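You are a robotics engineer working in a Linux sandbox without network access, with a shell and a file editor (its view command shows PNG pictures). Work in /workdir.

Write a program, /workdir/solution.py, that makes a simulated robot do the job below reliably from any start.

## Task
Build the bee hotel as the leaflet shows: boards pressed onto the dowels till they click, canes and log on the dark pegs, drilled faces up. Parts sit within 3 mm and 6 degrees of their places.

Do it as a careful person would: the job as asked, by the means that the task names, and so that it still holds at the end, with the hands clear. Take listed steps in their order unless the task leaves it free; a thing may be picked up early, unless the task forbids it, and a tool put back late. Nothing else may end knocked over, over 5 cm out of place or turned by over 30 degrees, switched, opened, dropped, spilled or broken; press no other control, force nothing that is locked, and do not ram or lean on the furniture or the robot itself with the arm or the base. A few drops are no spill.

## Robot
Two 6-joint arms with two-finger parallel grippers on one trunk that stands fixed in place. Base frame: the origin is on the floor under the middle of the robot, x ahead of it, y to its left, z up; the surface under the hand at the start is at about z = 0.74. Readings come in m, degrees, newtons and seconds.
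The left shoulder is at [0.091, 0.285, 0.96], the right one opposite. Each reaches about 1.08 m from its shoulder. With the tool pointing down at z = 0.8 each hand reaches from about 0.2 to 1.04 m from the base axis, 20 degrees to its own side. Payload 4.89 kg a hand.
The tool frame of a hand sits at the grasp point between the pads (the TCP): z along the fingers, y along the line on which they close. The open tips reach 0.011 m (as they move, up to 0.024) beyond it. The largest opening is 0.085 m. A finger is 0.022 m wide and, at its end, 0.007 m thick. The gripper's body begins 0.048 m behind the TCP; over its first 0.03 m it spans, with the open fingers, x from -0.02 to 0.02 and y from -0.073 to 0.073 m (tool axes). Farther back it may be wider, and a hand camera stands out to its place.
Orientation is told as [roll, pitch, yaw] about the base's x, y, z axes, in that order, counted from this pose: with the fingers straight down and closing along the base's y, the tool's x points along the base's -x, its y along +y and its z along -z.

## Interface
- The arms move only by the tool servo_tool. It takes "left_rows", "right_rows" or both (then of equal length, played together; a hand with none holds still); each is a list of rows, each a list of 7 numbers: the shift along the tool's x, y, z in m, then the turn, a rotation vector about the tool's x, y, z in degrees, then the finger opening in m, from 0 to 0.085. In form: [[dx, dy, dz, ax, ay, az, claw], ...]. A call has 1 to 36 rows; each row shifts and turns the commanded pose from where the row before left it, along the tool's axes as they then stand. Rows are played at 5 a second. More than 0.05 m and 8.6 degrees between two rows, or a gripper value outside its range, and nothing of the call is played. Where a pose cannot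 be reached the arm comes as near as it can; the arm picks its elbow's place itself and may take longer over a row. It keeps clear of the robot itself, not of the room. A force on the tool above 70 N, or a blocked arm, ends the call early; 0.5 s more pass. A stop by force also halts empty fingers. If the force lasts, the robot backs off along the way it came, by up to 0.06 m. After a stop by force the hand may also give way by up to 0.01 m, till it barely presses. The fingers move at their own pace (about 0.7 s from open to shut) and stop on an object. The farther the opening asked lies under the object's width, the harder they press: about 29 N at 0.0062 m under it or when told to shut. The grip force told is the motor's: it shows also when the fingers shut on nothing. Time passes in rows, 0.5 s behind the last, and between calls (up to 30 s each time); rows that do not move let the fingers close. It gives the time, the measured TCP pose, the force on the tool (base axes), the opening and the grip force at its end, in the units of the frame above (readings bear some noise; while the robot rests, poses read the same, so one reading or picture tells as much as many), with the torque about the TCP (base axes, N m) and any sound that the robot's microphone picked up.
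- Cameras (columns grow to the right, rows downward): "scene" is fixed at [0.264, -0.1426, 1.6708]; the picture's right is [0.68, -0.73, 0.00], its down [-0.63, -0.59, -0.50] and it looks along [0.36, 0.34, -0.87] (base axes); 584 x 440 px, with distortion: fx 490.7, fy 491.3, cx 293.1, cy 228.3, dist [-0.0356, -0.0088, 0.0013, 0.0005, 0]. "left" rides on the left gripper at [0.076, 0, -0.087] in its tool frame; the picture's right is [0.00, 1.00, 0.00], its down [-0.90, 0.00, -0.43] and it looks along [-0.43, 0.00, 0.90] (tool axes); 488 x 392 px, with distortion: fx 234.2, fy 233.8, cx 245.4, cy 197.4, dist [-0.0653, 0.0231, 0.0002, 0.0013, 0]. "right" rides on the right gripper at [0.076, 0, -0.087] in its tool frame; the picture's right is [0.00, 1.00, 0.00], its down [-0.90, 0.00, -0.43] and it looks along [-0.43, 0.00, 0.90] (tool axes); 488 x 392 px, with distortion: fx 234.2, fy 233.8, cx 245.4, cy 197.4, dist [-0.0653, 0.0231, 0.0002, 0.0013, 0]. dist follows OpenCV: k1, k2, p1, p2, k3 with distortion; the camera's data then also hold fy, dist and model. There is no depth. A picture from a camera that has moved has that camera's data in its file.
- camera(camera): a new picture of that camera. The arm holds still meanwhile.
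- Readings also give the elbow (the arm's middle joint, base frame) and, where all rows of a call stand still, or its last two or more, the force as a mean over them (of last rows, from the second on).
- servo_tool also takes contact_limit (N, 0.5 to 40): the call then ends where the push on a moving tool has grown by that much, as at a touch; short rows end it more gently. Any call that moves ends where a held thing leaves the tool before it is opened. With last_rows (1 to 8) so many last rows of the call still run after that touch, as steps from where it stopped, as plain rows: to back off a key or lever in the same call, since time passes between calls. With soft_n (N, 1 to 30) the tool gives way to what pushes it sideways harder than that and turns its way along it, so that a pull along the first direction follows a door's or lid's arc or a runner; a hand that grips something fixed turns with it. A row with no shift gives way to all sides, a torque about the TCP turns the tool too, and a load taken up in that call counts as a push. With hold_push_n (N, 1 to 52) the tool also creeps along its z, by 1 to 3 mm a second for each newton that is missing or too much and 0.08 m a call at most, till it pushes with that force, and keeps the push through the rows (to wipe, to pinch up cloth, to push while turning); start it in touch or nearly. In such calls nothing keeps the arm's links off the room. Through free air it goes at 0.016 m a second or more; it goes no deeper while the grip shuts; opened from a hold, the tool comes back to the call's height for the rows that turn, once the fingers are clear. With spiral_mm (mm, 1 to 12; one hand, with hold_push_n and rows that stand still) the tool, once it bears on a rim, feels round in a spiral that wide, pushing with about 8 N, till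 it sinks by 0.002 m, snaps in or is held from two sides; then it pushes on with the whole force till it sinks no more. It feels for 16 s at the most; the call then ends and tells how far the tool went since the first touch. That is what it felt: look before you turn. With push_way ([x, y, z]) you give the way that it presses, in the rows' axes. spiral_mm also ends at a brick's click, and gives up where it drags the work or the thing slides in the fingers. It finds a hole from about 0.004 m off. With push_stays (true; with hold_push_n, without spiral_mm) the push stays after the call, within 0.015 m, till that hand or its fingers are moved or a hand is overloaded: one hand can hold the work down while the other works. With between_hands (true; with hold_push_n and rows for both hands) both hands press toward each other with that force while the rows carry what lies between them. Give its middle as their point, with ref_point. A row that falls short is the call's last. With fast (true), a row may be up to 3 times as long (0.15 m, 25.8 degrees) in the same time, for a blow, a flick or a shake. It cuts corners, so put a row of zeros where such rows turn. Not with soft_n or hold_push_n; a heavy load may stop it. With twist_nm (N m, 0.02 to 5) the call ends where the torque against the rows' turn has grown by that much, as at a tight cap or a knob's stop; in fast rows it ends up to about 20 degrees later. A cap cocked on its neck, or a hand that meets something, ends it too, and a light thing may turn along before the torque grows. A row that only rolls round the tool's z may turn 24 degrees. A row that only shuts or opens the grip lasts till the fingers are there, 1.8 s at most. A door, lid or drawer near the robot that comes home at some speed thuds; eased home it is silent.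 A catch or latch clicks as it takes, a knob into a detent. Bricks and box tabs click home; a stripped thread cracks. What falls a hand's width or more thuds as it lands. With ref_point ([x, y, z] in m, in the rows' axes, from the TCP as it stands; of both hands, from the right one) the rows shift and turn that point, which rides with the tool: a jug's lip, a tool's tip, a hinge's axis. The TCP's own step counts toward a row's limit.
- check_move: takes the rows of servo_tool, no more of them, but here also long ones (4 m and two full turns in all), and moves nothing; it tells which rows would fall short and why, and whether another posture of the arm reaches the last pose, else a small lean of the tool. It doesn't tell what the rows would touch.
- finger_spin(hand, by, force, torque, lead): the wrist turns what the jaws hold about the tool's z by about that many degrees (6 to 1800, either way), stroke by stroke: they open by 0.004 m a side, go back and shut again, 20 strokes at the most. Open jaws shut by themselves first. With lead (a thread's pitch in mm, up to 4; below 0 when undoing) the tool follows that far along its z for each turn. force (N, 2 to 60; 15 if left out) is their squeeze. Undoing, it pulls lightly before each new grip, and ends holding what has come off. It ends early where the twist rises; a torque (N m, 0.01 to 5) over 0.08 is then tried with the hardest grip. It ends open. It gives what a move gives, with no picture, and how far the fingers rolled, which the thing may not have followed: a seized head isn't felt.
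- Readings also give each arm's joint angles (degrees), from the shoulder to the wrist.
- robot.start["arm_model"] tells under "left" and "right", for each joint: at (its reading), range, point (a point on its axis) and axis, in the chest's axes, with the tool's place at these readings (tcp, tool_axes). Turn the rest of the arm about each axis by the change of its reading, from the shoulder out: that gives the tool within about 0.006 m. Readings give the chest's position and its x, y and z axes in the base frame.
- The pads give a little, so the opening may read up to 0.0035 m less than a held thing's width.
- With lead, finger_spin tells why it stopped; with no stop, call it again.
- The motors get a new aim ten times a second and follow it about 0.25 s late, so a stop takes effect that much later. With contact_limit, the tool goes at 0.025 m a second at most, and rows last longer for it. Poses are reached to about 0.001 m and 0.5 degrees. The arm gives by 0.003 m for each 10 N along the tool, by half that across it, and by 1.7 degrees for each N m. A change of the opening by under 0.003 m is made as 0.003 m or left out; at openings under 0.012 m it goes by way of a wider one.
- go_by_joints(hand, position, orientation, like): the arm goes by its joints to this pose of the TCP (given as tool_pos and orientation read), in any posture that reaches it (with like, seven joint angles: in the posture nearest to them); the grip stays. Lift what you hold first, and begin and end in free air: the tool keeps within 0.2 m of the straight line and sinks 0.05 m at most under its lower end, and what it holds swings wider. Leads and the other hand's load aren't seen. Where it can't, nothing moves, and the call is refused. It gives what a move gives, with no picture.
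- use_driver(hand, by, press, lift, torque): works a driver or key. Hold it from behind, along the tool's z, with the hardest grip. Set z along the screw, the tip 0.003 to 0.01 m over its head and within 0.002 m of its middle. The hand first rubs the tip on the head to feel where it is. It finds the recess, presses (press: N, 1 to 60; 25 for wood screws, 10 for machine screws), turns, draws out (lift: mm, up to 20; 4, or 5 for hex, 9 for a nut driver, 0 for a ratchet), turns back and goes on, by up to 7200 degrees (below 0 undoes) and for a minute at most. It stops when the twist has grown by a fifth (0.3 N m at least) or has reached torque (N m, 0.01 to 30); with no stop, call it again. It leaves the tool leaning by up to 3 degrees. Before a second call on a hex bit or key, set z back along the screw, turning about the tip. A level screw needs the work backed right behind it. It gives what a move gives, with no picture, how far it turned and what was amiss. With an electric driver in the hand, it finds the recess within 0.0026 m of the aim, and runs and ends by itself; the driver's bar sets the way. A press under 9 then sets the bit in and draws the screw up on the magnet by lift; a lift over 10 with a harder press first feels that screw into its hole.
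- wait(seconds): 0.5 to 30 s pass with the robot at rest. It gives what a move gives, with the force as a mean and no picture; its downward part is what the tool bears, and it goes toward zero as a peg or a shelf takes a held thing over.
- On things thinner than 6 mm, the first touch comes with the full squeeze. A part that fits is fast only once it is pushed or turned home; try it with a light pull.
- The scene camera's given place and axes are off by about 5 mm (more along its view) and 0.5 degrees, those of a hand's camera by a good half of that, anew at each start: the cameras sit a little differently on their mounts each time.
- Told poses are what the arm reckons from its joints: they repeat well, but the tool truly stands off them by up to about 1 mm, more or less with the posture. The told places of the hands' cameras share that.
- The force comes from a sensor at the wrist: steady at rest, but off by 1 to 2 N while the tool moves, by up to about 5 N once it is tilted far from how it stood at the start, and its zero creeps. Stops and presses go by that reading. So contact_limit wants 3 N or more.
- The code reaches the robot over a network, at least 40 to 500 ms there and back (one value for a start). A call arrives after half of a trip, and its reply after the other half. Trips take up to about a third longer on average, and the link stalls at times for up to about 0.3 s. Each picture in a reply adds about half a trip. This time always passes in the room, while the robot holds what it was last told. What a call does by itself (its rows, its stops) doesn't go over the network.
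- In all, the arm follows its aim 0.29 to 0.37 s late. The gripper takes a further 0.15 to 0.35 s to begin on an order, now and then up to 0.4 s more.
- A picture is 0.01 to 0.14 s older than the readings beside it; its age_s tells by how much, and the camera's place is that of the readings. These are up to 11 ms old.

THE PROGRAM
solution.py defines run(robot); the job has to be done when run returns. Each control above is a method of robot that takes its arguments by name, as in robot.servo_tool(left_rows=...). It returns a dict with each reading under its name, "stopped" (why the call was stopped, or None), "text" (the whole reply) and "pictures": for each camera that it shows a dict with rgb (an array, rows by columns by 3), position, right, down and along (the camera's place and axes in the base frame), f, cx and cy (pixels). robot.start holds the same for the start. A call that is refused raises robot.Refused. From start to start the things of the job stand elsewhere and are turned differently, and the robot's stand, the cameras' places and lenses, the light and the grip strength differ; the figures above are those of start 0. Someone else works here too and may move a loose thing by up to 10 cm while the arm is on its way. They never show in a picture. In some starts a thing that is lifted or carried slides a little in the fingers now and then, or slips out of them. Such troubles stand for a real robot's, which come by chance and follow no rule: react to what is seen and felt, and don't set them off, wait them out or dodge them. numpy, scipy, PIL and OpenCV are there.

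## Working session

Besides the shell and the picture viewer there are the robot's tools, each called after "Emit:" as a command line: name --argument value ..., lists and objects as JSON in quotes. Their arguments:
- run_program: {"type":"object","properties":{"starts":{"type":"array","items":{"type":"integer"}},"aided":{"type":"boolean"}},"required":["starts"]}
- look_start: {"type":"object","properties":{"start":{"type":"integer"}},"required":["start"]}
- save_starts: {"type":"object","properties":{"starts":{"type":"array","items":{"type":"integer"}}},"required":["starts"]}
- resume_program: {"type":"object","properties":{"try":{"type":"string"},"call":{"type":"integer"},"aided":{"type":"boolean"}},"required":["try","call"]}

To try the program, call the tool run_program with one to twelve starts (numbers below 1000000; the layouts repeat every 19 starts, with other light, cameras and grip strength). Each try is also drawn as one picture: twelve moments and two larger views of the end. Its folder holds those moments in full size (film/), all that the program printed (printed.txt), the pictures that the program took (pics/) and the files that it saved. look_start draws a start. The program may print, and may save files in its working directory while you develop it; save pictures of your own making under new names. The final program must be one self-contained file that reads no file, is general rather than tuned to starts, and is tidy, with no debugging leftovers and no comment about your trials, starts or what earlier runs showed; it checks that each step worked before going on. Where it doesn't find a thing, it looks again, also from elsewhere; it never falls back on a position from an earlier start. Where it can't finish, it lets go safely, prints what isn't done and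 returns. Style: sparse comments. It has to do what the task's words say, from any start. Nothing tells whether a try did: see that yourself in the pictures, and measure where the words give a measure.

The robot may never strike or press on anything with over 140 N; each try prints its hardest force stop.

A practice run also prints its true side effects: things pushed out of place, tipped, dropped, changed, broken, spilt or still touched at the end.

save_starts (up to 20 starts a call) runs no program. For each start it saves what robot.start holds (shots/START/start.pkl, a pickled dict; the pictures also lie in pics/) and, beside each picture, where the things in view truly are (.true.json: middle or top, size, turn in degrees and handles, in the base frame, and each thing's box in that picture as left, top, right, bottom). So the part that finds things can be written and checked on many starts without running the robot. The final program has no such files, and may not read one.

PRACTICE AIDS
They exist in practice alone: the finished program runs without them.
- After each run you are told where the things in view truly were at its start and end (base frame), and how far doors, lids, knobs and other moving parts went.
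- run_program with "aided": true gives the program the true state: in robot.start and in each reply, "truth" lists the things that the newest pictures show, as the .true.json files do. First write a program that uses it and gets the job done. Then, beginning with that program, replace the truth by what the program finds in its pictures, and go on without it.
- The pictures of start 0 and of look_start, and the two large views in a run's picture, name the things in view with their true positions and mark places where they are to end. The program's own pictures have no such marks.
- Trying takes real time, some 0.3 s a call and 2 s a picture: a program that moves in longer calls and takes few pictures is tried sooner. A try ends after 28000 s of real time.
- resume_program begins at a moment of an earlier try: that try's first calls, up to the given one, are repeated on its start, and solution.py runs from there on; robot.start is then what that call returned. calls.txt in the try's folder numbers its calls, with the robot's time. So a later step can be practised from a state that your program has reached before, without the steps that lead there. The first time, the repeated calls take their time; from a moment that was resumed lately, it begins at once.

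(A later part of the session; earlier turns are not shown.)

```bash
        return all(p.spare > spare and abs(p.roll) < 160 and (p.joints.min(0) > (0.3, -np.inf, 0.91)).all() for p in map(self.posture, poses))
'''),
('''Load = collections''','''Posture = collections.namedtuple("Posture", "spare swing roll joints")
Load = collections'''),
('_, swing, roll = self.posture(T)','_, swing, roll, _ = self.posture(T)'),
('''        return raised(T, max(CLEAR - apply(T, self.shape().corners)[:, 2].min(), 0))''','''        return raised(T, max(CLEAR - min(lowest(self.shape(), T), lowest(gripper(85, True), T)), 0))'''),
('''        if np.linalg.norm((T - self.T)[:2, 3]) > 0.08 or angle(T[:3, 0], self.T[:3, 0]) > 20:
            way[1:1] = [shifted(W, (min(LANE - W[0, 3], 0), 0, 0)) for W in way]''','''        if np.linalg.norm((T - self.T)[:2, 3]) > 0.08 or np.linalg.norm(twist(inv(self.T) @ T)[3:]) > 0.35:
            way[1:1] = [shifted(W, (min(LANE - W[0, 3] + min(self.hand * W[0, 2], 0), 0), 0, 0)) for W in way]'''),
('''    def lower(self, T):
        self.go(T, pace=0.01, contact_limit=5)
''','''    def lower(self, T):
        """A gentle move that may end at a touch just short of T."""
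        stopped = self.move(T, pace=0.01, contact_limit=5)
        if np.linalg.norm((self.T - T)[:3, 3]) > (3 if stopped else 6) * MM:
            raise Trouble(f"the {self.name} hand met something on its way down")

    def withdraw(self, by=0.035):
        """Draws the fingers straight back, then goes up."""
        self.move(self.T @ pose((0, 0, -by)), pace=0.008)
        self.move(self.above(self.T), pace=0.02)
'''),
('''        kind, H = self.load
        bare''','''        kind, H, width = self.load
        bare'''),
('itertools.product((0, 4, 8, 12), (0, -6, 6))','itertools.product(range(0, 26, 4), (0, -6, 6))'),
('share - 0.005 * (down + 2 * abs(pitch))','share - 0.005 * (min(down, 12) + 2 * abs(pitch))'),
('Load(kind, best)','Load(kind, best, width)'),
)
E
cat > src/e_job.py <<'E'


# ---------------------------------------------------------------- the job

SLACK = 18
TRIES = 8
FLOOR_FACE = -78.5
LOOKOUTS = {
    "right": ((0.6, -0.02, 0, 0), (0.8, -0.02, 0, 0), (0.8, -0.24, 0, 0), (0.6, -0.24, 0, 0)),
    "left": ((0.58, 0.42, 60, 10), (0.78, 0.42, 60, 10), (0.8, 0.34, 0, 0), (0.8, 0.12, 0, 0), (0.6, 0.12, 0, 0), (0.6, 0.34, 0, 0)),
}

Grasp = collections.namedtuple("Grasp", "cost arm thing spin grip")


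def levelled(T, like):
    """The pose like, moved and turned on the level as far as T is."""
    R = turn("z", heading((T[:3, :3] @ like[:3, :3].T)[:, 0]))
    return pose((*T[:2, 3], like[2, 3]), R @ like[:3, :3])


class Job:
    def __init__(self, robot):
        self.left, self.right = Arm(robot, "left"), Arm(robot, "right")
        self.busy, self.hotel, self.bench = self.left, None, None
        self.loose, self.racks, self.built = [], [], []
        self.strays, self.missed, self.inserting = [], [], False
        self.rounds = itertools.cycle(((0, 0), (0.05, 30), (-0.05, -30)))

    @property
    def things(self):
        return self.loose + [self.hotel]

    def missing(self):
        at_hand = self.loose + [arm.load for arm in (self.left, self.right) if arm.load]
        return collections.Counter(s.kind for s in STEPS[len(self.built):]) - collections.Counter(t.kind for t in at_hand)

    # ------------------------------------------------------------ getting about

    def travel(self, arm, T):
        """Goes up, over everything and down to T, with the other arm and the leaflet out of the way."""
        other = self.right if arm is self.left else self.left
        if np.linalg.norm(other.T[:3, 3] - other.rest[:3, 3]) > 0.02:
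            other.fly(other.rest)
        self.busy = arm
        arm.fly(arm.above(T))
        if arm.T[2, 3] > T[2, 3] + 3 * MM:
            arm.lower(T)

    def clears(self, arm, T, width=85):
        return self.bench.clears(apply(T, gripper(width, True).wire), 5 * MM) and self.bench.clears(arm.posture(T).joints, 0.06)

    def views(self, arm, poses):
        arm.claw = arm.claw if arm.load else OPEN
        return [self.travel(arm, T) or arm.look() for T in poses]

    def around(self, P, distance, sides, arm=None):
        """Views of a point from several sides (yaw, lean), by default with the hand that gets most of them."""
        options = []
        for a in [arm] if arm else (self.left, self.right):
            poses = [a.viewpoint(P, yaw, distance, lean) for yaw, lean in sides]
            poses = [T for T in poses if T is not None and self.clears(a, T)]
            options.append((len(poses) + 0.5 * a.side * np.sign(P[1] + 0.05), a, poses))
        return self.views(*max(options, key=lambda o: o[0])[1:])

    # ------------------------------------------------------------ finding things

    def look_over(self):
        """Views of the whole bench by the left and by the right hand, from other places than last time."""
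        shift, yaw = next(self.rounds)
        right, left = [
            self.views(arm, [pose((x - abs(shift), y - shift, 1.05), facing(yaw + a, lean)) for x, y, a, lean in LOOKOUTS[arm.name]])
            for arm in (self.right, self.left)
        ]
        self.bench = Bench(left + right)
        return left, right

    def first_survey(self):
        for _ in range(3):
            self.hotel = None
            self.left.fix[:] = np.eye(4)
            left, right = self.look_over()
            if self.find_hotel(left, BENCH):
                close = self.around(self.hotel.T[:3, 3], 0.25, ((-75, 0), (0, -12), (0, 15), (90, 0)), self.left)
                if self.calibrate(self.left, left, close, RESTING):
                    break
        else:
            raise Trouble("the back board is not to be seen")
        self.calibrate(self.right, right, [], RESTING / 1000)
        self.bench = Bench(left + right)
        for kind, count in self.missing().items():
            self.loose += detect(kind, count, left + right, self.things)
        for thing in self.loose:
            if thing.kind == "cane" or thing.kind in DOWEL_SPAN:
                self.racks.append(Thing("stand" if thing.kind == "cane" else "rack", thing.T))
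        self.take_stock(left + right, BENCH)

    def survey(self):
        left, right = self.look_over()
        self.find_hotel(left + right, BENCH)
        self.take_stock(left + right, BENCH)

    def find_hotel(self, views, area):
        """Finds the hotel by its red ridge post and its outline."""
        last = self.hotel or Thing("back", pose((TABLE + PLATE) * UP))
        poses = [T for _, T in candidates(last, TOPS["roof"], views, area, 5)] + [last.T] * bool(self.hotel)
        fits = [fit(Thing("back", T, shape=last.shape), views, reaches=(6, 4, 3, 2)) for T in poses]
        note("find_hotel", [round(r[1], 2) for r in fits])  #dev
        T, share = max(fits, key=lambda f: f[1], default=(None, 0))
        if share > 0.55:
            self.hotel = Thing("back", levelled(T, last.T), shape=last.shape)
        return share > 0.55

    def calibrate(self, arm, far, close, free):
        """Corrects the pose of a hand's camera on the back board."""
        fits = [(0.6, self.hotel.T, np.eye(4))]
        for x, y in itertools.product((0, -5, 5), repeat=2):
            arm.fix[:] = pose((x * MM, y * MM, 0))
            board = Thing("back", fit(self.hotel, far, free=free, reaches=(8, 6, 4))[0])
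            T, share = fit(board, far + close, free=free, reaches=(8, 6, 4, 3, 2, 1.5), calibrate=True)
            note("calibrate", arm.name, show(T), share, tshow(arm.fix))  #dev
            fits.append((share, T, arm.fix.copy()))
            if share > 0.82:
                break
        share, T, arm.fix[:] = max(fits, key=lambda f: f[0])
        self.hotel.T = levelled(T, self.hotel.T)
        return share > 0.6

    def sight_hotel(self, view, step=None):
        """Takes the hotel's pose from a view of the left hand. Returns whether it still stands about where it stood."""
        newest = [Thing(step.kind, self.hotel.T @ step.place)] if step else []
        T, share = refit(self.hotel, [view], self.loose + newest)
        note("hotel", show(T), share)  #dev
        if share < 0.55:
            middle = self.hotel.T[:3, 3]
            views = self.around(middle, 0.33, ((-45, 0), (0, 0), (45, 0)), self.left)
            if not views or not self.find_hotel(views, middle[:2] + [[-0.26], [0.26]]):
                raise Trouble("the hotel is not where it was")
            return False
        moved = apart(self.hotel.shape, self.hotel.T, T)
        self.hotel.T = levelled(T, self.hotel.T)
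        return moved < 4 * MM

    def take_stock(self, views, area):
        """Checks the loose parts against the views, and follows up in an area what looks like a missing one."""
        for thing in list(self.loose):
            blockers = [(t.shape, t.T) for t in self.things if t is not thing]
            clear = [view for view in views if view.sees(apply(thing.T, thing.shape.wire), blockers).mean() > 0.7]
            if len(clear) > 1:
                T, share = refit(thing, clear, self.things)
                note("stock", thing.kind, show(T), share)  #dev
                thing.T = levelled(T, thing.T)
                if share < 0.45:
                    self.loose.remove(thing)
        for kind in self.missing():
            decoys = []
            while self.missing()[kind] and len(decoys) < 3:
                fits = [settle(Thing(kind, T), views, self.things) for T in guesses(kind, views, self.things + decoys, area)]
                note("guesses", kind, [(show(T), round(share, 2)) for T, share in fits])  #dev
                if not fits:
                    break
                T, share = max(fits, key=lambda f: f[1])
                if share < 0.45 or not self.examine(Thing(kind, T)):
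                    decoys.append(Thing(kind, T))

    def examine(self, thing):
        """Looks at a part from all sides. If it is there, tells its drilled face and adds it to the loose ones."""
        views = self.around(thing.middle, 0.24, ((-90, 25), (-30, 20), (30, 20), (90, 25)))
        if len(views) < 2:
            return False
        thing.T, share = settle(thing, views, self.things)
        if thing.kind == "cane":
            verdicts = [(thing.T @ flip)[2, 2] for flip in flips("cane")]
        else:
            options = [Thing(thing.kind, thing.T @ flip) for flip in flips(thing.kind)]
            verdicts = [drilled(t, views, self.things) + 0.01 * t.T[2, 2] for t in options]
        thing.T = thing.T @ flips(thing.kind)[np.argmax(verdicts)]
        thing.T = laid(thing)
        note("examine", thing.kind, show(thing.T), share, np.round(verdicts, 2), "tilt", angle(thing.T[:3, 2], UP), true_load(None, thing))  #dev
        if share < 0.6 or lowest(thing.shape, thing.T) > CLEAR or any(t.shape.distances(apply(inv(t.T), [thing.middle]))[0] < 0 for t in self.things):
            return False
        self.loose.append(thing)
        self.strays.append(thing)
        return True

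    def search(self, near):
        """Looks for what is missing: round a point, then all over the bench."""
        P = np.r_[near[:2], TABLE + 0.03]
        views = self.around(P, 0.34, ((-70, 10), (0, -15), (0, 15), (70, 10)))
        if len(views) > 1:
            self.take_stock(views, P[:2] + [[-0.18], [0.18]])
        if self.missing():
            self.survey()

    def bare_spots(self, near, room):
        """Spots of bare table, the better first: near a point, with that much room, and back from the table's edge."""
        spots = self.bench.cells[::10, ::10].reshape(-1, 3)
        rooms = self.bench.room(spots)
        for thing in self.things:
            rooms = np.minimum(rooms, thing.shape.distances(apply(inv(thing.T), spots)))
        costs = np.linalg.norm(spots - near, axis=1) - 10 * np.minimum(rooms, room) + 3 * (self.bench.front + 0.1 - spots[:, 0]).clip(0)
        order = np.argsort(costs)
        return spots[order[rooms[order] > 0.025]]

    def gauge_load(self, step):
        """Measures the left hand's load near the hotel, turned as it is to go in, with bare table behind it."""
        arm = self.left
        T = arm.above(self.goal(step))
        eye, foot = (T @ MOUNT)[:3, 3], (T @ arm.load.H)[:3, 3]
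        behind = eye + (foot - eye) * (eye[2] - TABLE) / (eye[2] - foot[2])
        poses = (shifted(T, P - behind) for P in self.bare_spots(behind, 0.05))
        self.travel(arm, next((W for W in poses if self.bench.front + 0.07 < W[0, 3] < LANE and arm.reaches(W) and self.clears(arm, W)), T))
        arm.gauge(arm.look())
        if (SIZE[step.kind][2] * MM - apply(inv(arm.load.H), tip(arm.opening) * UP)[2]) < 7 * MM:
            raise Trouble(f"the {step.kind} has slid too far in the fingers")

    # ------------------------------------------------------------ fetching

    def cost(self, arm, T, width, thing=None):
        """How awkward a grasp pose is; inf where it is out of reach or the hand has no room."""
        top, opening = raised(T, 0.135), min(width + SLACK, 85)
        if not (over_table(T, width) and arm.reaches(T, top) and self.clears(arm, T, opening)):
            return np.inf
        hand, room = gripper(opening, True), 0.008
        for t in self.things + self.racks:
            if t is not thing and room > 1.5 * MM and np.linalg.norm(t.middle - T[:3, 3]) < 0.25:
                room = min(room, gap(hand, T, t.shape, t.T, room))
        if room <= 1.5 * MM:
            return np.inf
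        P = apply(T, hand.wire)
        risk = np.mean((self.bench.room(P) < 0) & (P[:, 2] < TABLE + 0.06))
        missed = sum(apart(hand, T, M) < 0.04 for M in self.missed)
        spare, _, roll, _ = arm.posture(top)
        lean = angle(T[:3, 2], -UP)
        return abs(roll) / 120 + lean / 40 + (lean / 40) ** 2 + (0.008 - room) * 300 + max(0.04 - spare, 0) * 20 + 10 * risk + 3 * missed

    def grasps(self, things, arms, grips):
        """Workable grasps out of grips with their costs, the best first."""
        options, found = [], []
        for thing in things:
            spins = [f @ s for f in (flips("cane") if thing.kind == "cane" else [np.eye(4)]) for s in turns(thing.kind)]
            for spin, (grip, cost) in itertools.product(spins, grips):
                _, across, down = (thing.T @ spin)[2, :3] @ grip[:3, :3]
                if down < -0.65 and abs(across) < (0.3 if thing.kind in ROUND else 0.75):
                    options.append((cost + 3 * abs(across), 3 + 3 * down, thing, spin, grip))
        for cost, leaning, thing, spin, grip in sorted(options, key=lambda o: o[0] + o[1]):
            if found and cost + leaning > min(g.cost for g in found):
                break
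            for arm in arms:
                total = cost + self.cost(arm, thing.T @ spin @ grip, breadth(thing.kind, grip), thing)
                if np.isfinite(total):
                    found.append(Grasp(total, arm, thing, spin, grip))
        return sorted(found, key=lambda g: g.cost)

    def pick(self, grasp):
        _, arm, thing, spin, grip = grasp
        width = breadth(thing.kind, grip)
        arm.claw = min((width + SLACK) * MM, OPEN)
        self.travel(arm, arm.above(thing.T @ spin @ grip @ pose((0, 0, -0.03))))
        self.loose.remove(thing)
        if thing.upright:
            T, share = refit(thing, [arm.look()], self.things)
            note("pick", arm.name, thing.kind, show(T), share, tshow(inv(thing.T) @ T))  #dev
            if share < 0.48 or np.linalg.norm(T[:3, 3] - thing.T[:3, 3]) > 0.01:
                raise Trouble(f"the {thing.kind} is not where it was")
            thing.T = levelled(T, thing.T)
        T = thing.T @ spin @ grip
        note("grasp", arm.name, thing.kind, show(T @ pose(R=DOWN)), width, grasp.cost)  #dev
        self.missed.append(T)
        arm.go(arm.above(T @ pose((0, 0, -0.03))))
        if angle(T[:3, 2], -UP) > 2:
            arm.lower(T @ pose((0, 0, -0.03)))
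        arm.lower(T)
        arm.grip(0)
        if abs(arm.opening - width * MM) > 4 * MM:
            raise Trouble(f"the {arm.name} hand did not get hold of the {thing.kind}")
        self.missed.pop()
        arm.load = Load(thing.kind, nudge(twist(inv(arm.T) @ T) * [1, 0, 1, 0, 1, 0]) @ inv(grip), width)
        note("gripped", arm.opening * 1000, arm.force)  #dev
        arm.go(raised(arm.T, 0.03), pace=0.008)
        arm.go(arm.above(arm.T))

    def free_place(self, arm):
        """A pose on the table for the load, from which the left hand can take it."""
        kind, H, width = arm.load
        rest = stance(kind, inv(H))[1]
        if rest is None:
            raise Trouble(f"the {kind} cannot be put down as it is held")
        near = np.r_[(self.hotel.T[:2, 3] + arm.T[:2, 3]) / 2, TABLE]
        for P in self.bare_spots(near, 0.045 if rest[2, 2] > 0.9 else 0.07):
            if not self.left.reaches(raised(pose(P), 0.135) @ hold(kind, 20), spare=0.04):
                continue
            options = []
            for yaw in range(0, 360, 20):
                thing = Thing(kind, flat(*P[:2], 0, yaw) @ rest)
                T = thing.T @ inv(H)
                if arm.reaches(T) and self.bench.room(apply(thing.T, thing.shape.corners)).min() > 0.015:
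                    if min(thing.gap(t) for t in self.things) > 0.028:
                        options.append((self.cost(arm, T, width), thing))
            for cost, thing in sorted(options, key=lambda o: o[0])[:3]:
                if np.isfinite(cost) and (not thing.upright or self.grasps([thing], [self.left], [(hold(kind, 28), 0)])):
                    return thing
        raise Trouble(f"there is no room for the {kind}")

    def set_down(self, arm):
        thing = self.free_place(arm)
        note("set_down", show(thing.T), show(thing.T @ inv(arm.load.H) @ pose(R=DOWN)))  #dev
        self.travel(arm, arm.above(thing.T @ inv(arm.load.H)))
        arm.gauge(arm.look())
        self.travel(arm, raised(thing.T, 0.03) @ inv(arm.load.H))
        if not arm.feel(0.04, 3):
            raise Trouble(f"the table is not felt under the {thing.kind}")
        thing.T = levelled(arm.T @ arm.load.H, thing.T)
        arm.release(0.016)
        arm.withdraw()
        if thing.upright and not self.unsure:
            self.loose.append(thing)
        elif not self.examine(thing):
            raise Trouble(f"the {thing.kind} does not stay where it was put")

    def plans(self, step):
        """Lists of grasps by preference: strays first; to build with, to bring a part near, or to stand it up."""
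        kind = step.kind
        flip = min((0, 180), key=lambda a: abs(self.left.posture(self.hotel.T @ step.place @ flat(0, 0, 0, a) @ hold(kind, 20)).roll))
        things = [t for t in self.loose if t.kind == kind]
        for group in ([t for t in things if t in self.strays], things):
            standing = [t for t in group if t.upright]
            yield True, self.grasps(standing, [self.left], [(hold(kind, step.depth, -step.along if flip else step.along), 0)])
            for leans in ((0,), (-15, 15), (-30, 30), (-45, 45)):
                yield False, self.grasps(standing, [self.left, self.right], [(hold(kind, 28, 0, lean), 0) for lean in leans])
            if group:
                yield False, self.grasps(group, [self.left, self.right], all_grips(kind))

    def fetch(self, step):
        """Gets a part for the step into the left hand, by way of the table where it cannot be taken as it is."""
        for _ in range(TRIES):
            direct, grasps = next((plan for plan in self.plans(step) if plan[1]), (False, None))
            if not grasps:
                raise Trouble(f"no {step.kind} is to be had")
            self.unsure = not grasps[0].thing.upright
            self.pick(grasps[0])
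            if direct:
                return self.gauge_load(step)
            self.set_down(grasps[0].arm)
        raise Trouble(f"the {step.kind} could not be brought near")

    # ------------------------------------------------------------ building

    def goal(self, step, height=0.0, aside=0.0, change=np.eye(4)):
        """The left tool's pose with its load that high over its place."""
        H = self.left.load.H
        poses = [self.hotel.T @ pose(aside * step.aside + height * UP) @ change @ step.place @ flat(0, 0, 0, a) @ inv(H) for a in (0, 180)]
        if step.along:
            return min(poses, key=lambda T: (T[:3, 3] @ self.hotel.T[:3, 1]))
        return min(poses, key=lambda T: abs(self.left.posture(T).roll))

    def height(self):
        """How high the left hand's load is over the back board."""
        return (self.left.T @ self.left.load.H)[2, 3] - self.hotel.T[2, 3]

    def approach(self, step, height):
        """Brings the load down to that height beside its place, looking at it and at the hotel on the way."""
        arm, gauged = self.left, 0
        for _ in range(TRIES):
            self.travel(arm, arm.above(self.goal(step, 0, 1)))
            for low in (False, True):
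                if low:
                    arm.go(arm.above(self.goal(step, 0, 1)))
                    arm.lower(self.goal(step, height, 1))
                view = arm.look()
                if gauged < 2 and arm.gauge(view, anew=False):
                    note("SLID")  #dev
                    self.gauge_load(step)
                    gauged += 1
                    break
                if not self.sight_hotel(view):
                    break
            else:
                return
        raise Trouble("the hotel does not stand still")

    def tip_in(self, step):
        """Dips one lower edge of a block into the frame, sets it against the floor board and rights the block."""
        arm, first = self.left, step.place[0, 3] < 0

        def tipped(x, y, z, degrees):
            edge = pose(np.array([x, FLOOR_FACE + y, z]) * MM, turn("x", degrees))
            return self.goal(step, change=edge @ pose((0, 0.0235 - step.place[1, 3], 0)))

        x = 3 if first else -1.5
        arm.go(tipped(3, 3, 75, 7), pace=0.008)
        arm.align(tipped(x, 3, 73, 7), arm.load.H[:3, 3])
        arm.go(tipped(x, 3, 66, 7), pace=0.004, contact_limit=6)
        arm.go(*[tipped(x, -0.5 - k / 2, 66, 7 - 1.75 * k) for k in range(5)], pace=0.004)
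        note("tipped", arm.force)  #dev
        arm.go(tipped(x, -2.5, 50, 0), pace=0.004, contact_limit=8)
        arm.go(tipped(-1.5 if first else -1, -2, 30, 0), pace=0.004, contact_limit=8)

    def insert(self, step):
        """Sets the load in its place, or lets it sink there from where the fingers run out of room.

        Returns whether it was felt to reach the back board.
        """
        arm = self.left
        slant = step.place @ pose(R=turn("x", step.slant)) @ inv(step.place)
        hand = gripper(arm.load.width + 5, True)
        free = next(z for z in np.arange(0, 0.06, MM) if gap(hand, self.goal(step, z), self.hotel.shape, self.hotel.T) > 0.9 * MM)
        entry = 0.076 if step.kind == "block" else max(free, PIN + 0.005)
        self.approach(step, entry + 0.002)
        end, enough = free or -0.004, max(free + 0.003, 0.008)
        if step.kind == "block":
            self.tip_in(step)
        else:
            if step.slant:
                arm.go(self.goal(step, entry, change=slant), pace=0.01)
                entry, end, enough = PIN + 0.004, 0.004, 0.012
            arm.align(self.goal(step, entry, change=slant), arm.load.H[:3, 3])
            note("aligned", tshow(inv(self.goal(step, entry, change=slant) @ arm.load.H) @ arm.T @ arm.load.H), "free", free)  #dev
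        arm.feel(self.height() - end, 4 if step.slant else 6)
        note("felt", 1, self.height() * 1000, arm.force)  #dev
        if self.height() > enough:
            arm.push(10, spiral_mm=3, push_way=(-arm.T[2, :3]).tolist())
            note("spiral", self.height() * 1000, arm.force)  #dev
        if self.height() > enough:
            arm.feel(self.height() - end, 8)
        if self.height() > enough:
            raise Trouble(f"the {step.kind} does not go in")
        arm.release(0.003 if step.slant else 0.005)
        arm.move(arm.T @ pose((0, 0, -(step.depth + 5) * MM)), pace=0.008)
        if step.slant:
            self.square_up(step)
        return free < 2 * MM

    def fingers_at(self, place, x, y, z, opening=0, degrees=0):
        """The left tool's pose with the finger tips at that point (mm) of a place's frame."""
        T = self.hotel.T @ place @ pose(np.array([x, y, z]) * MM + tip(opening * MM) * UP)
        return min((T @ flat(0, 0, 0, degrees + a) @ pose(R=DOWN) for a in (0, 180)), key=lambda T: abs(self.left.posture(T).roll))

    def square_up(self, step):
        """Rights a board that leans on its dowels by clamping it against the row of canes."""
        arm, side = self.left, np.sign(step.aside[1])
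        width = 43 if side > 0 else 30
        arm.move(raised(arm.T, 0.02), pace=0.01)
        arm.claw = OPEN
        arm.go(self.fingers_at(step.place, 0, (5 - width / 2) * side, 112, 85))
        arm.lower(self.fingers_at(step.place, 0, (5 - width / 2) * side, 58, 85))
        arm.grip((width - 2) * MM)
        arm.grip((width + 14) * MM)
        arm.go(raised(arm.T, 0.06), pace=0.02)
        self.sight_hotel(arm.look(), step)

    def touch(self, step):
        """Sets the shut fingers on the part's top. Returns the tool's pose for a part that is home."""
        arm = self.left
        options = [self.fingers_at(step.place, 0, y, SIZE[step.kind][2], 0, a) for y in (0, -6, 6) for a in (0, 90)]
        T = next((T for T in options if gap(gripper(0, True), T, self.hotel.shape, self.hotel.T) > 1.5 * MM), options[0])
        arm.grip(0)
        arm.go(raised(T, max(arm.T[2, 3] - T[2, 3], 0.022)))
        if not arm.feel(arm.T[2, 3] - T[2, 3] + 0.005):
            raise Trouble(f"the {step.kind} is not felt in its place")
        note("press touch", (arm.T[2, 3] - T[2, 3]) * 1000)  #dev
        return T

    def press(self, step):
        """Presses a board till it clicks, any other part lightly, and feels whether it is home."""
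        arm = self.left
        T = self.touch(step)
        if step.slant and arm.T[2, 3] - T[2, 3] > 0.005:
            self.square_up(step)
            T = self.touch(step)
        if arm.T[2, 3] - T[2, 3] > 0.009:
            raise Trouble(f"the {step.kind} stands too high")
        for force in (28, 40) if step.kind in DOWEL_SPAN else (10,) if arm.T[2, 3] - T[2, 3] > MM else ():
            arm.push(force)
            note("pressed", force, (arm.T[2, 3] - T[2, 3]) * 1000, arm.snaps)  #dev
            if arm.snaps:
                break
        proud = arm.T[2, 3] - T[2, 3]
        arm.move(raised(arm.T, 0.03), pace=0.01)
        if proud > 2 * MM or step.kind in DOWEL_SPAN and not arm.snaps and proud > 0.5 * MM:
            raise Trouble(f"the {step.kind} is not home")

    def seated(self, step):
        """Looks whether the step's part stands in its place."""
        arm = self.left
        for yaw in (None, -30, 30):
            T = arm.above(arm.T) if yaw is None else arm.viewpoint(self.hotel.T[:3, 3] + 0.07 * UP, yaw, 0.17)
            if T is None:
                continue
            views = self.views(arm, [T])
            if not self.sight_hotel(views[0], step):
                continue
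            thing = Thing(step.kind, self.hotel.T @ step.place, TABLE + PLATE)
            T, share = fit(thing, views, [self.hotel], SEATED, thing.T)
            note("seated", tshow(inv(thing.T) @ T), share, apart(thing.shape, thing.T, T) * 1000, true_load(arm, thing))  #dev
            if share > 0.62 and apart(thing.shape, thing.T, T) < 4 * MM:
                return True
        return False

    def recover(self, step):
        """Gets the hand clear and empty and finds what is missing. Returns whether the step's part is in its place."""
        arm = self.busy
        near = arm.T[:3, 3]
        if not arm.load and arm.opening < 0.08:
            arm.grip(max(arm.opening + 0.004, 0.016))
        if arm.load:
            arm.move(raised(arm.T, 0.03), pace=0.008)
        arm.withdraw(0 if arm.load else 0.03)
        if arm.load:
            if not self.inserting:
                self.survey()
            self.inserting = False
            self.set_down(arm)
            return False
        if self.inserting and self.seated(step):
            return True
        self.search(near)
        place = Thing(step.kind, self.hotel.T @ step.place)
        for thing in self.loose:
            if self.inserting and thing.kind == step.kind and thing.T[2, 2] > 0.998 and np.linalg.norm(thing.middle - place.middle) < 4 * MM:
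                self.loose.remove(thing)
                return True
        self.inserting = False
        return False

    def carry_out(self, step):
        trouble, self.inserting = None, False
        for _ in range(TRIES):
            try:
                if trouble and self.recover(step):
                    self.press(step)
                else:
                    self.fetch(step)
                    self.inserting, self.left.snaps = True, 0
                    if not self.insert(step) or step.kind in DOWEL_SPAN:
                        self.press(step)
                if not self.seated(step):
                    raise Trouble(f"the {step.kind} is not in its place")
                self.hotel.shape = self.hotel.shape.joined(SHAPES[step.kind], step.place)
                self.built.append(step)
                return
            except Trouble as error:
                trouble = error
                print(f"part {len(self.built) + 1}: {trouble}")
                note("TROUBLE", trouble)  #dev
                stop_here()  #dev
        raise trouble

    def build(self):
        if self.hotel is None:  #dev
            self.first_survey()  #dedent
        for step in STEPS[len(self.built):]:
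            checkpoint(self)  #dev
            self.carry_out(step)

    def finish(self):
        """Stands down what is still held and takes the hands away."""
        for arm in (self.left, self.right):
            try:
                if arm.load:
                    self.set_down(arm)
                arm.fly(arm.rest)
            except Trouble as trouble:
                print(trouble)


def run(robot):
    robot = Spy(robot)  #dev
    job = Job(robot)
    restore(job)  #dev
    try:
        job.build()
    except (Trouble, robot.Refused) as trouble:
        print(f"Stopped: {trouble}. Not built in:", ", ".join(step.kind for step in STEPS[len(job.built):]))
    else:
        print("The bee hotel is built.")
    job.finish()
E
python3 - <<'E'
p='/workdir/dev.py'; s=open(p).read()
a=s.index('def checkpoint'); b=s.index('MAXTROUBLE=99')
s=s[:a]+'''def checkpoint(job):
    b=job.bench
    st=dict(calls=Spy.calls,hotel=job.hotel.T,n=len(job.built),loose=[(t.kind,t.T,t.floor,t in job.strays) for t in job.loose],racks=[(t.kind,t.T) for t in job.racks],bench=(b.rooms.astype(np.float16),b.heights.astype(np.float16),b.front,b.end),fix=(job.left.fix,job.right.fix),claw=job.left.claw)
    import gzip
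    _pickle.dump(st,gzip.open('state_%02d.pkl'%len(job.built),'wb')); note('checkpoint',len(job.built),'call',Spy.calls,STEPS[len(job.built)].kind,'cpu %.0f'%_time.process_time())
    if len(job.built)>=STOPAT: raise SystemExit('stop')
def restore(job):
    if not RESUME: return
    import gzip
    st=_pickle.load(gzip.open(RESUME,'rb')); Spy.calls=st['calls']
    job.built=list(STEPS[:st['n']]); sh=SHAPES['back']
    for s in job.built: sh=sh.joined(SHAPES[s.kind],s.place)
    job.hotel=Thing('back',st['hotel'],shape=sh); job.loose=[Thing(*t[:3]) for t in st['loose']]; job.racks=[Thing(*t) for t in st['racks']]
    job.strays=[t for t,u in zip(job.loose,st['loose']) if u[3]]
    b=job.bench=Bench.__new__(Bench); b.rooms,b.heights,b.front,b.end=st['bench']; b.rooms=b.rooms.astype(np.float32); b.heights=b.heights.astype(np.float32); b.cells=grid(BENCH,TABLE,CELL)
    job.left.fix[:],job.right.fix[:]=st['fix']; job.left.claw=st['claw']

'''+s[b:]
open(p,'w').write(s)
E
sed -i 's/self.strays, self.missed, self.inserting = \[\], \[\], False/self.strays, self.missed, self.inserting, self.unsure = [], [], False, False/' src/e_job.py
cat > t26.py <<'E'
from t22 import *
class R:
    def __init__(s,n): s.start=pickle.load(open(f'shots/{n}/start.pkl','rb'))
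for k in SIZE:
    t0=time.time(); g=all_grips(k); print(k,len(g),'%.1f'%(time.time()-t0))
benches={}
for name,k,t,c,vs,known,others in cases(sys.argv[1:]):
    n=int(name.split('.')[0]); job=Job(R(n)); job.hotel,job.loose=known[0],known[1:]
    if n not in benches:
        D=pickle.load(open(f'runs/026_start{n}/drop0.pkl','rb')); benches[n]=Bench([unpack(p) for p in D['views'][:10]]); print('front',benches[n].front,benches[n].end)
    job.bench=benches[n]
    for u in truth(n):
        if 'cane' in u['name'] or any(b in u['name'] for b in DOWEL_SPAN):
            th=from_truth(u); job.racks.append(Thing('stand' if th.kind=='cane' else 'rack',th.T))
    area=c[:2]+np.array([[-0.06],[0.06]])
    fits=[settle(Thing(k,T),vs,known) for T in guesses(k,vs,known,area)]
    fits=[f for f in fits if np.linalg.norm(Thing(k,f[0]).middle-c)<0.007]
    if not fits: print(name,k,'not found'); continue
    T,share=max(fits,key=lambda f:f[1])
    T=min((T@F for F in flips(k)),key=lambda T:abs(angle(T[:3,2],UP)-t['tilt']))
    th=Thing(k,T); th.T=laid(th); t0=time.time()
    g=job.grasps([th],[job.left,job.right],all_grips(k))
    s=f'{name} {k} {t["tilt"]} z{c[2]:.3f} {time.time()-t0:.0f}s '
    if g:
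        g=g[0]; W=th.T@g.spin@g.grip; s+='%s cost %.1f lean %.0f w%d'%(g.arm.name,g.cost,angle(W[:3,2],-UP),breadth(k,g.grip))
        g.arm.T=raised(W,0.12); g.arm.load=Load(k,inv(g.grip),breadth(k,g.grip)); t0=time.time()
        try:
            p=job.free_place(g.arm); s+=' -> tilt %.0f lean %.0f at %s %.0fs'%(angle(p.T[:3,2],UP),angle((p.T@g.grip)[:3,2],-UP),np.round(p.middle,2),time.time()-t0)
        except Trouble as e: s+=str(e)
    else: s+='NO GRASP'
    print(s,flush=True)
E
sed -i "s/^exec(open('tum.py').read())//" t22.py; export OMP_NUM_THREADS=1 OPENBLAS_NUM_THREADS=1; timeout 560 python3 t26.py cane log block > tmp/a.txt 2>&1 & timeout 560 python3 t26.py cross side roof > tmp/b.txt 2>&1; wait; cat tmp/a.txt tmp/b.txt
```

```text
cane 244 0.5
log 261 0.4
block 257 0.4
cross 673 1.4
side 671 1.3
roof 180 0.5
front 0.484 0.8195000000000001
10.1 cane 90 z0.748 1s left cost 5.5 lean 30 w18 -> tilt 0 lean 60 at [0.66 0.09 0.78] 0s
front 0.5814999999999999 0.8195000000000001
11.0 block 90 z0.763 1s left cost 7.4 lean 0 w47 -> tilt 90 lean 0 at [0.82 0.08 0.76] 0s
11.0 cane 0 z0.782 0s right cost 0.2 lean 0 w18 -> tilt 0 lean 0 at [0.74 0.14 0.78] 0s
11.1 log 90 z0.762 0s right cost 4.1 lean 30 w44 -> tilt 0 lean 60 at [0.75 0.11 0.78] 0s
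11.2 cane 90 z0.748 0s left cost 5.1 lean 30 w18 -> tilt 0 lean 60 at [0.78 0.09 0.78] 0s
11.2 cane not found
front 0.4315 0.6740000000000002
13.0 cane 90 z0.760 1s right cost 6.3 lean 30 w18 -> tilt 0 lean 60 at [ 0.57 -0.06  0.78] 0s
13.1 log 90 z0.762 1s right cost 5.8 lean 30 w44there is no room for the log
13.1 cane not found
13.1 cane 90 z0.760 1s right cost 6.2 lean 30 w18 -> tilt 0 lean 60 at [ 0.57 -0.06  0.78] 0s
13.2 block 90 z0.763 0s right cost 4.0 lean 30 w47 -> tilt 0 lean 60 at [ 0.57 -0.01  0.78] 0s
13.2 cane not found
front 0.5335 0.7280000000000002
18.0 cane 0 z0.782 0s left cost 0.1 lean 0 w18 -> tilt 0 lean 0 at [0.7  0.02 0.78] 0s
18.1 cane 90 z0.748 1s left cost 5.9 lean 45 w18 -> tilt 0 lean 45 at [0.7  0.02 0.78] 0s
18.2 log 90 z0.762 1s right cost 4.3 lean 30 w44 -> tilt 0 lean 60 at [ 0.63 -0.01  0.78] 0s
front 0.5335 0.7745000000000002
2.1 cane 105 z0.761 2s left cost 6.6 lean 21 w18 -> tilt 0 lean 60 at [0.69 0.2  0.78] 0s
2.2 log 90 z0.762 1s left cost 10.3 lean 15 w44 -> tilt 90 lean 0 at [0.7  0.26 0.76] 0s
front 0.484 0.8195000000000001
3.0 cane 90 z0.748 4s right cost 11.4 lean 15 w18 -> tilt 90 lean 0 at [0.62 0.2  0.75] 0s
3.1 block not found
3.1 log 90 z0.762 2s left cost 5.6 lean 30 w44there is no room for the log
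3.2 cane 90 z0.748 1s left cost 7.4 lean 30 w18there is no room for the cane
3.2 cane not found
front 0.48549999999999993 0.8195000000000001
7.0 cane 90 z0.748 1s left cost 5.5 lean 30 w18 -> tilt 0 lean 60 at [0.74 0.14 0.78] 0s
7.1 log 90 z0.762 0s right cost 4.2 lean 30 w44 -> tilt 0 lean 60 at [ 0.66 -0.04  0.78] 0s
7.2 cane not found
front 0.5335 0.8195000000000001
9.0 cane 90 z0.748 1s right cost 5.5 lean 45 w18 -> tilt 0 lean 45 at [0.69 0.15 0.78] 0s
9.1 log 90 z0.762 1s left cost 5.1 lean 30 w44 -> tilt 0 lean 60 at [0.69 0.15 0.78] 0s
9.2 cane 0 z0.782 0s left cost 0.2 lean 0 w18 -> tilt 0 lean 0 at [0.75 0.21 0.78] 0s
cane 244 0.5
log 261 0.5
block 257 0.3
cross 673 0.8
side 671 1.0
roof 180 0.4
front 0.484 0.8195000000000001
10.0 cross 115 z0.760 1s right cost 16.1 lean 25 w70 -> tilt 90 lean 0 at [0.55 0.34 0.75] 1s
10.0 cross 0 z0.801 0s left cost 2.2 lean 0 w12 -> tilt 0 lean 0 at [0.81 0.3  0.77] 0s
10.1 side 0 z0.775 0s left cost 0.4 lean 0 w12 -> tilt 0 lean 0 at [0.63 0.11 0.77] 0s
10.2 roof 0 z0.816 0s left cost 0.6 lean 0 w12 -> tilt 0 lean 0 at [0.6  0.38 0.79] 0s
front 0.5814999999999999 0.8195000000000001
11.0 cross 90 z0.746 1s left cost 15.2 lean 15 w70 -> tilt 90 lean 15 at [0.82 0.08 0.75] 0s
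11.1 roof 108 z0.761 0s NO GRASP
11.2 cross not found
front 0.4315 0.6740000000000002
13.0 roof 90 z0.746 0s NO GRASP
13.1 cross 90 z0.772 2s left cost 13.8 lean 45 w70 -> tilt 90 lean 45 at [0.58 0.38 0.79] 0s
13.2 cross not found
13.2 side not found
front 0.5335 0.7280000000000002
18.0 cross 63 z0.782 1s NO GRASP
18.2 roof 90 z0.746 0s NO GRASP
front 0.5335 0.7745000000000002
2.0 roof 139 z0.808 0s NO GRASP
2.0 side 89 z0.760 1s NO GRASP
2.1 cross not found
2.1 roof 138 z0.807 0s NO GRASP
2.1 side 90 z0.760 1s NO GRASP
front 0.484 0.8195000000000001
3.0 roof 103 z0.771 0s NO GRASP
3.0 side 0 z0.801 0s NO GRASP
3.1 cross 97 z0.761 2s left cost 12.5 lean 19 w70 -> tilt 90 lean 60 at [0.58 0.24 0.79] 0s
3.1 roof 86 z0.764 0s NO GRASP
3.1 side 121 z0.763 1s left cost 17.6 lean 33 w70 -> tilt 90 lean 15 at [0.63 0.15 0.75] 0s
3.2 cross not found
front 0.48549999999999993 0.8195000000000001
7.0 side 122 z0.764 0s NO GRASP
7.2 cross 90 z0.772 1s left cost 12.0 lean 45 w70 -> tilt 90 lean 45 at [0.74 0.3  0.79] 0s
7.2 roof 90 z0.760 0s NO GRASP
front 0.5335 0.8195000000000001
9.0 cross 0 z0.801 0s NO GRASP
9.0 side 63 z0.782 1s NO GRASP
9.2 roof 65 z0.800 0s left cost 7.5 lean 40 w12 -> tilt 0 lean 60 at [0.84 0.48 0.79] 0s
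```

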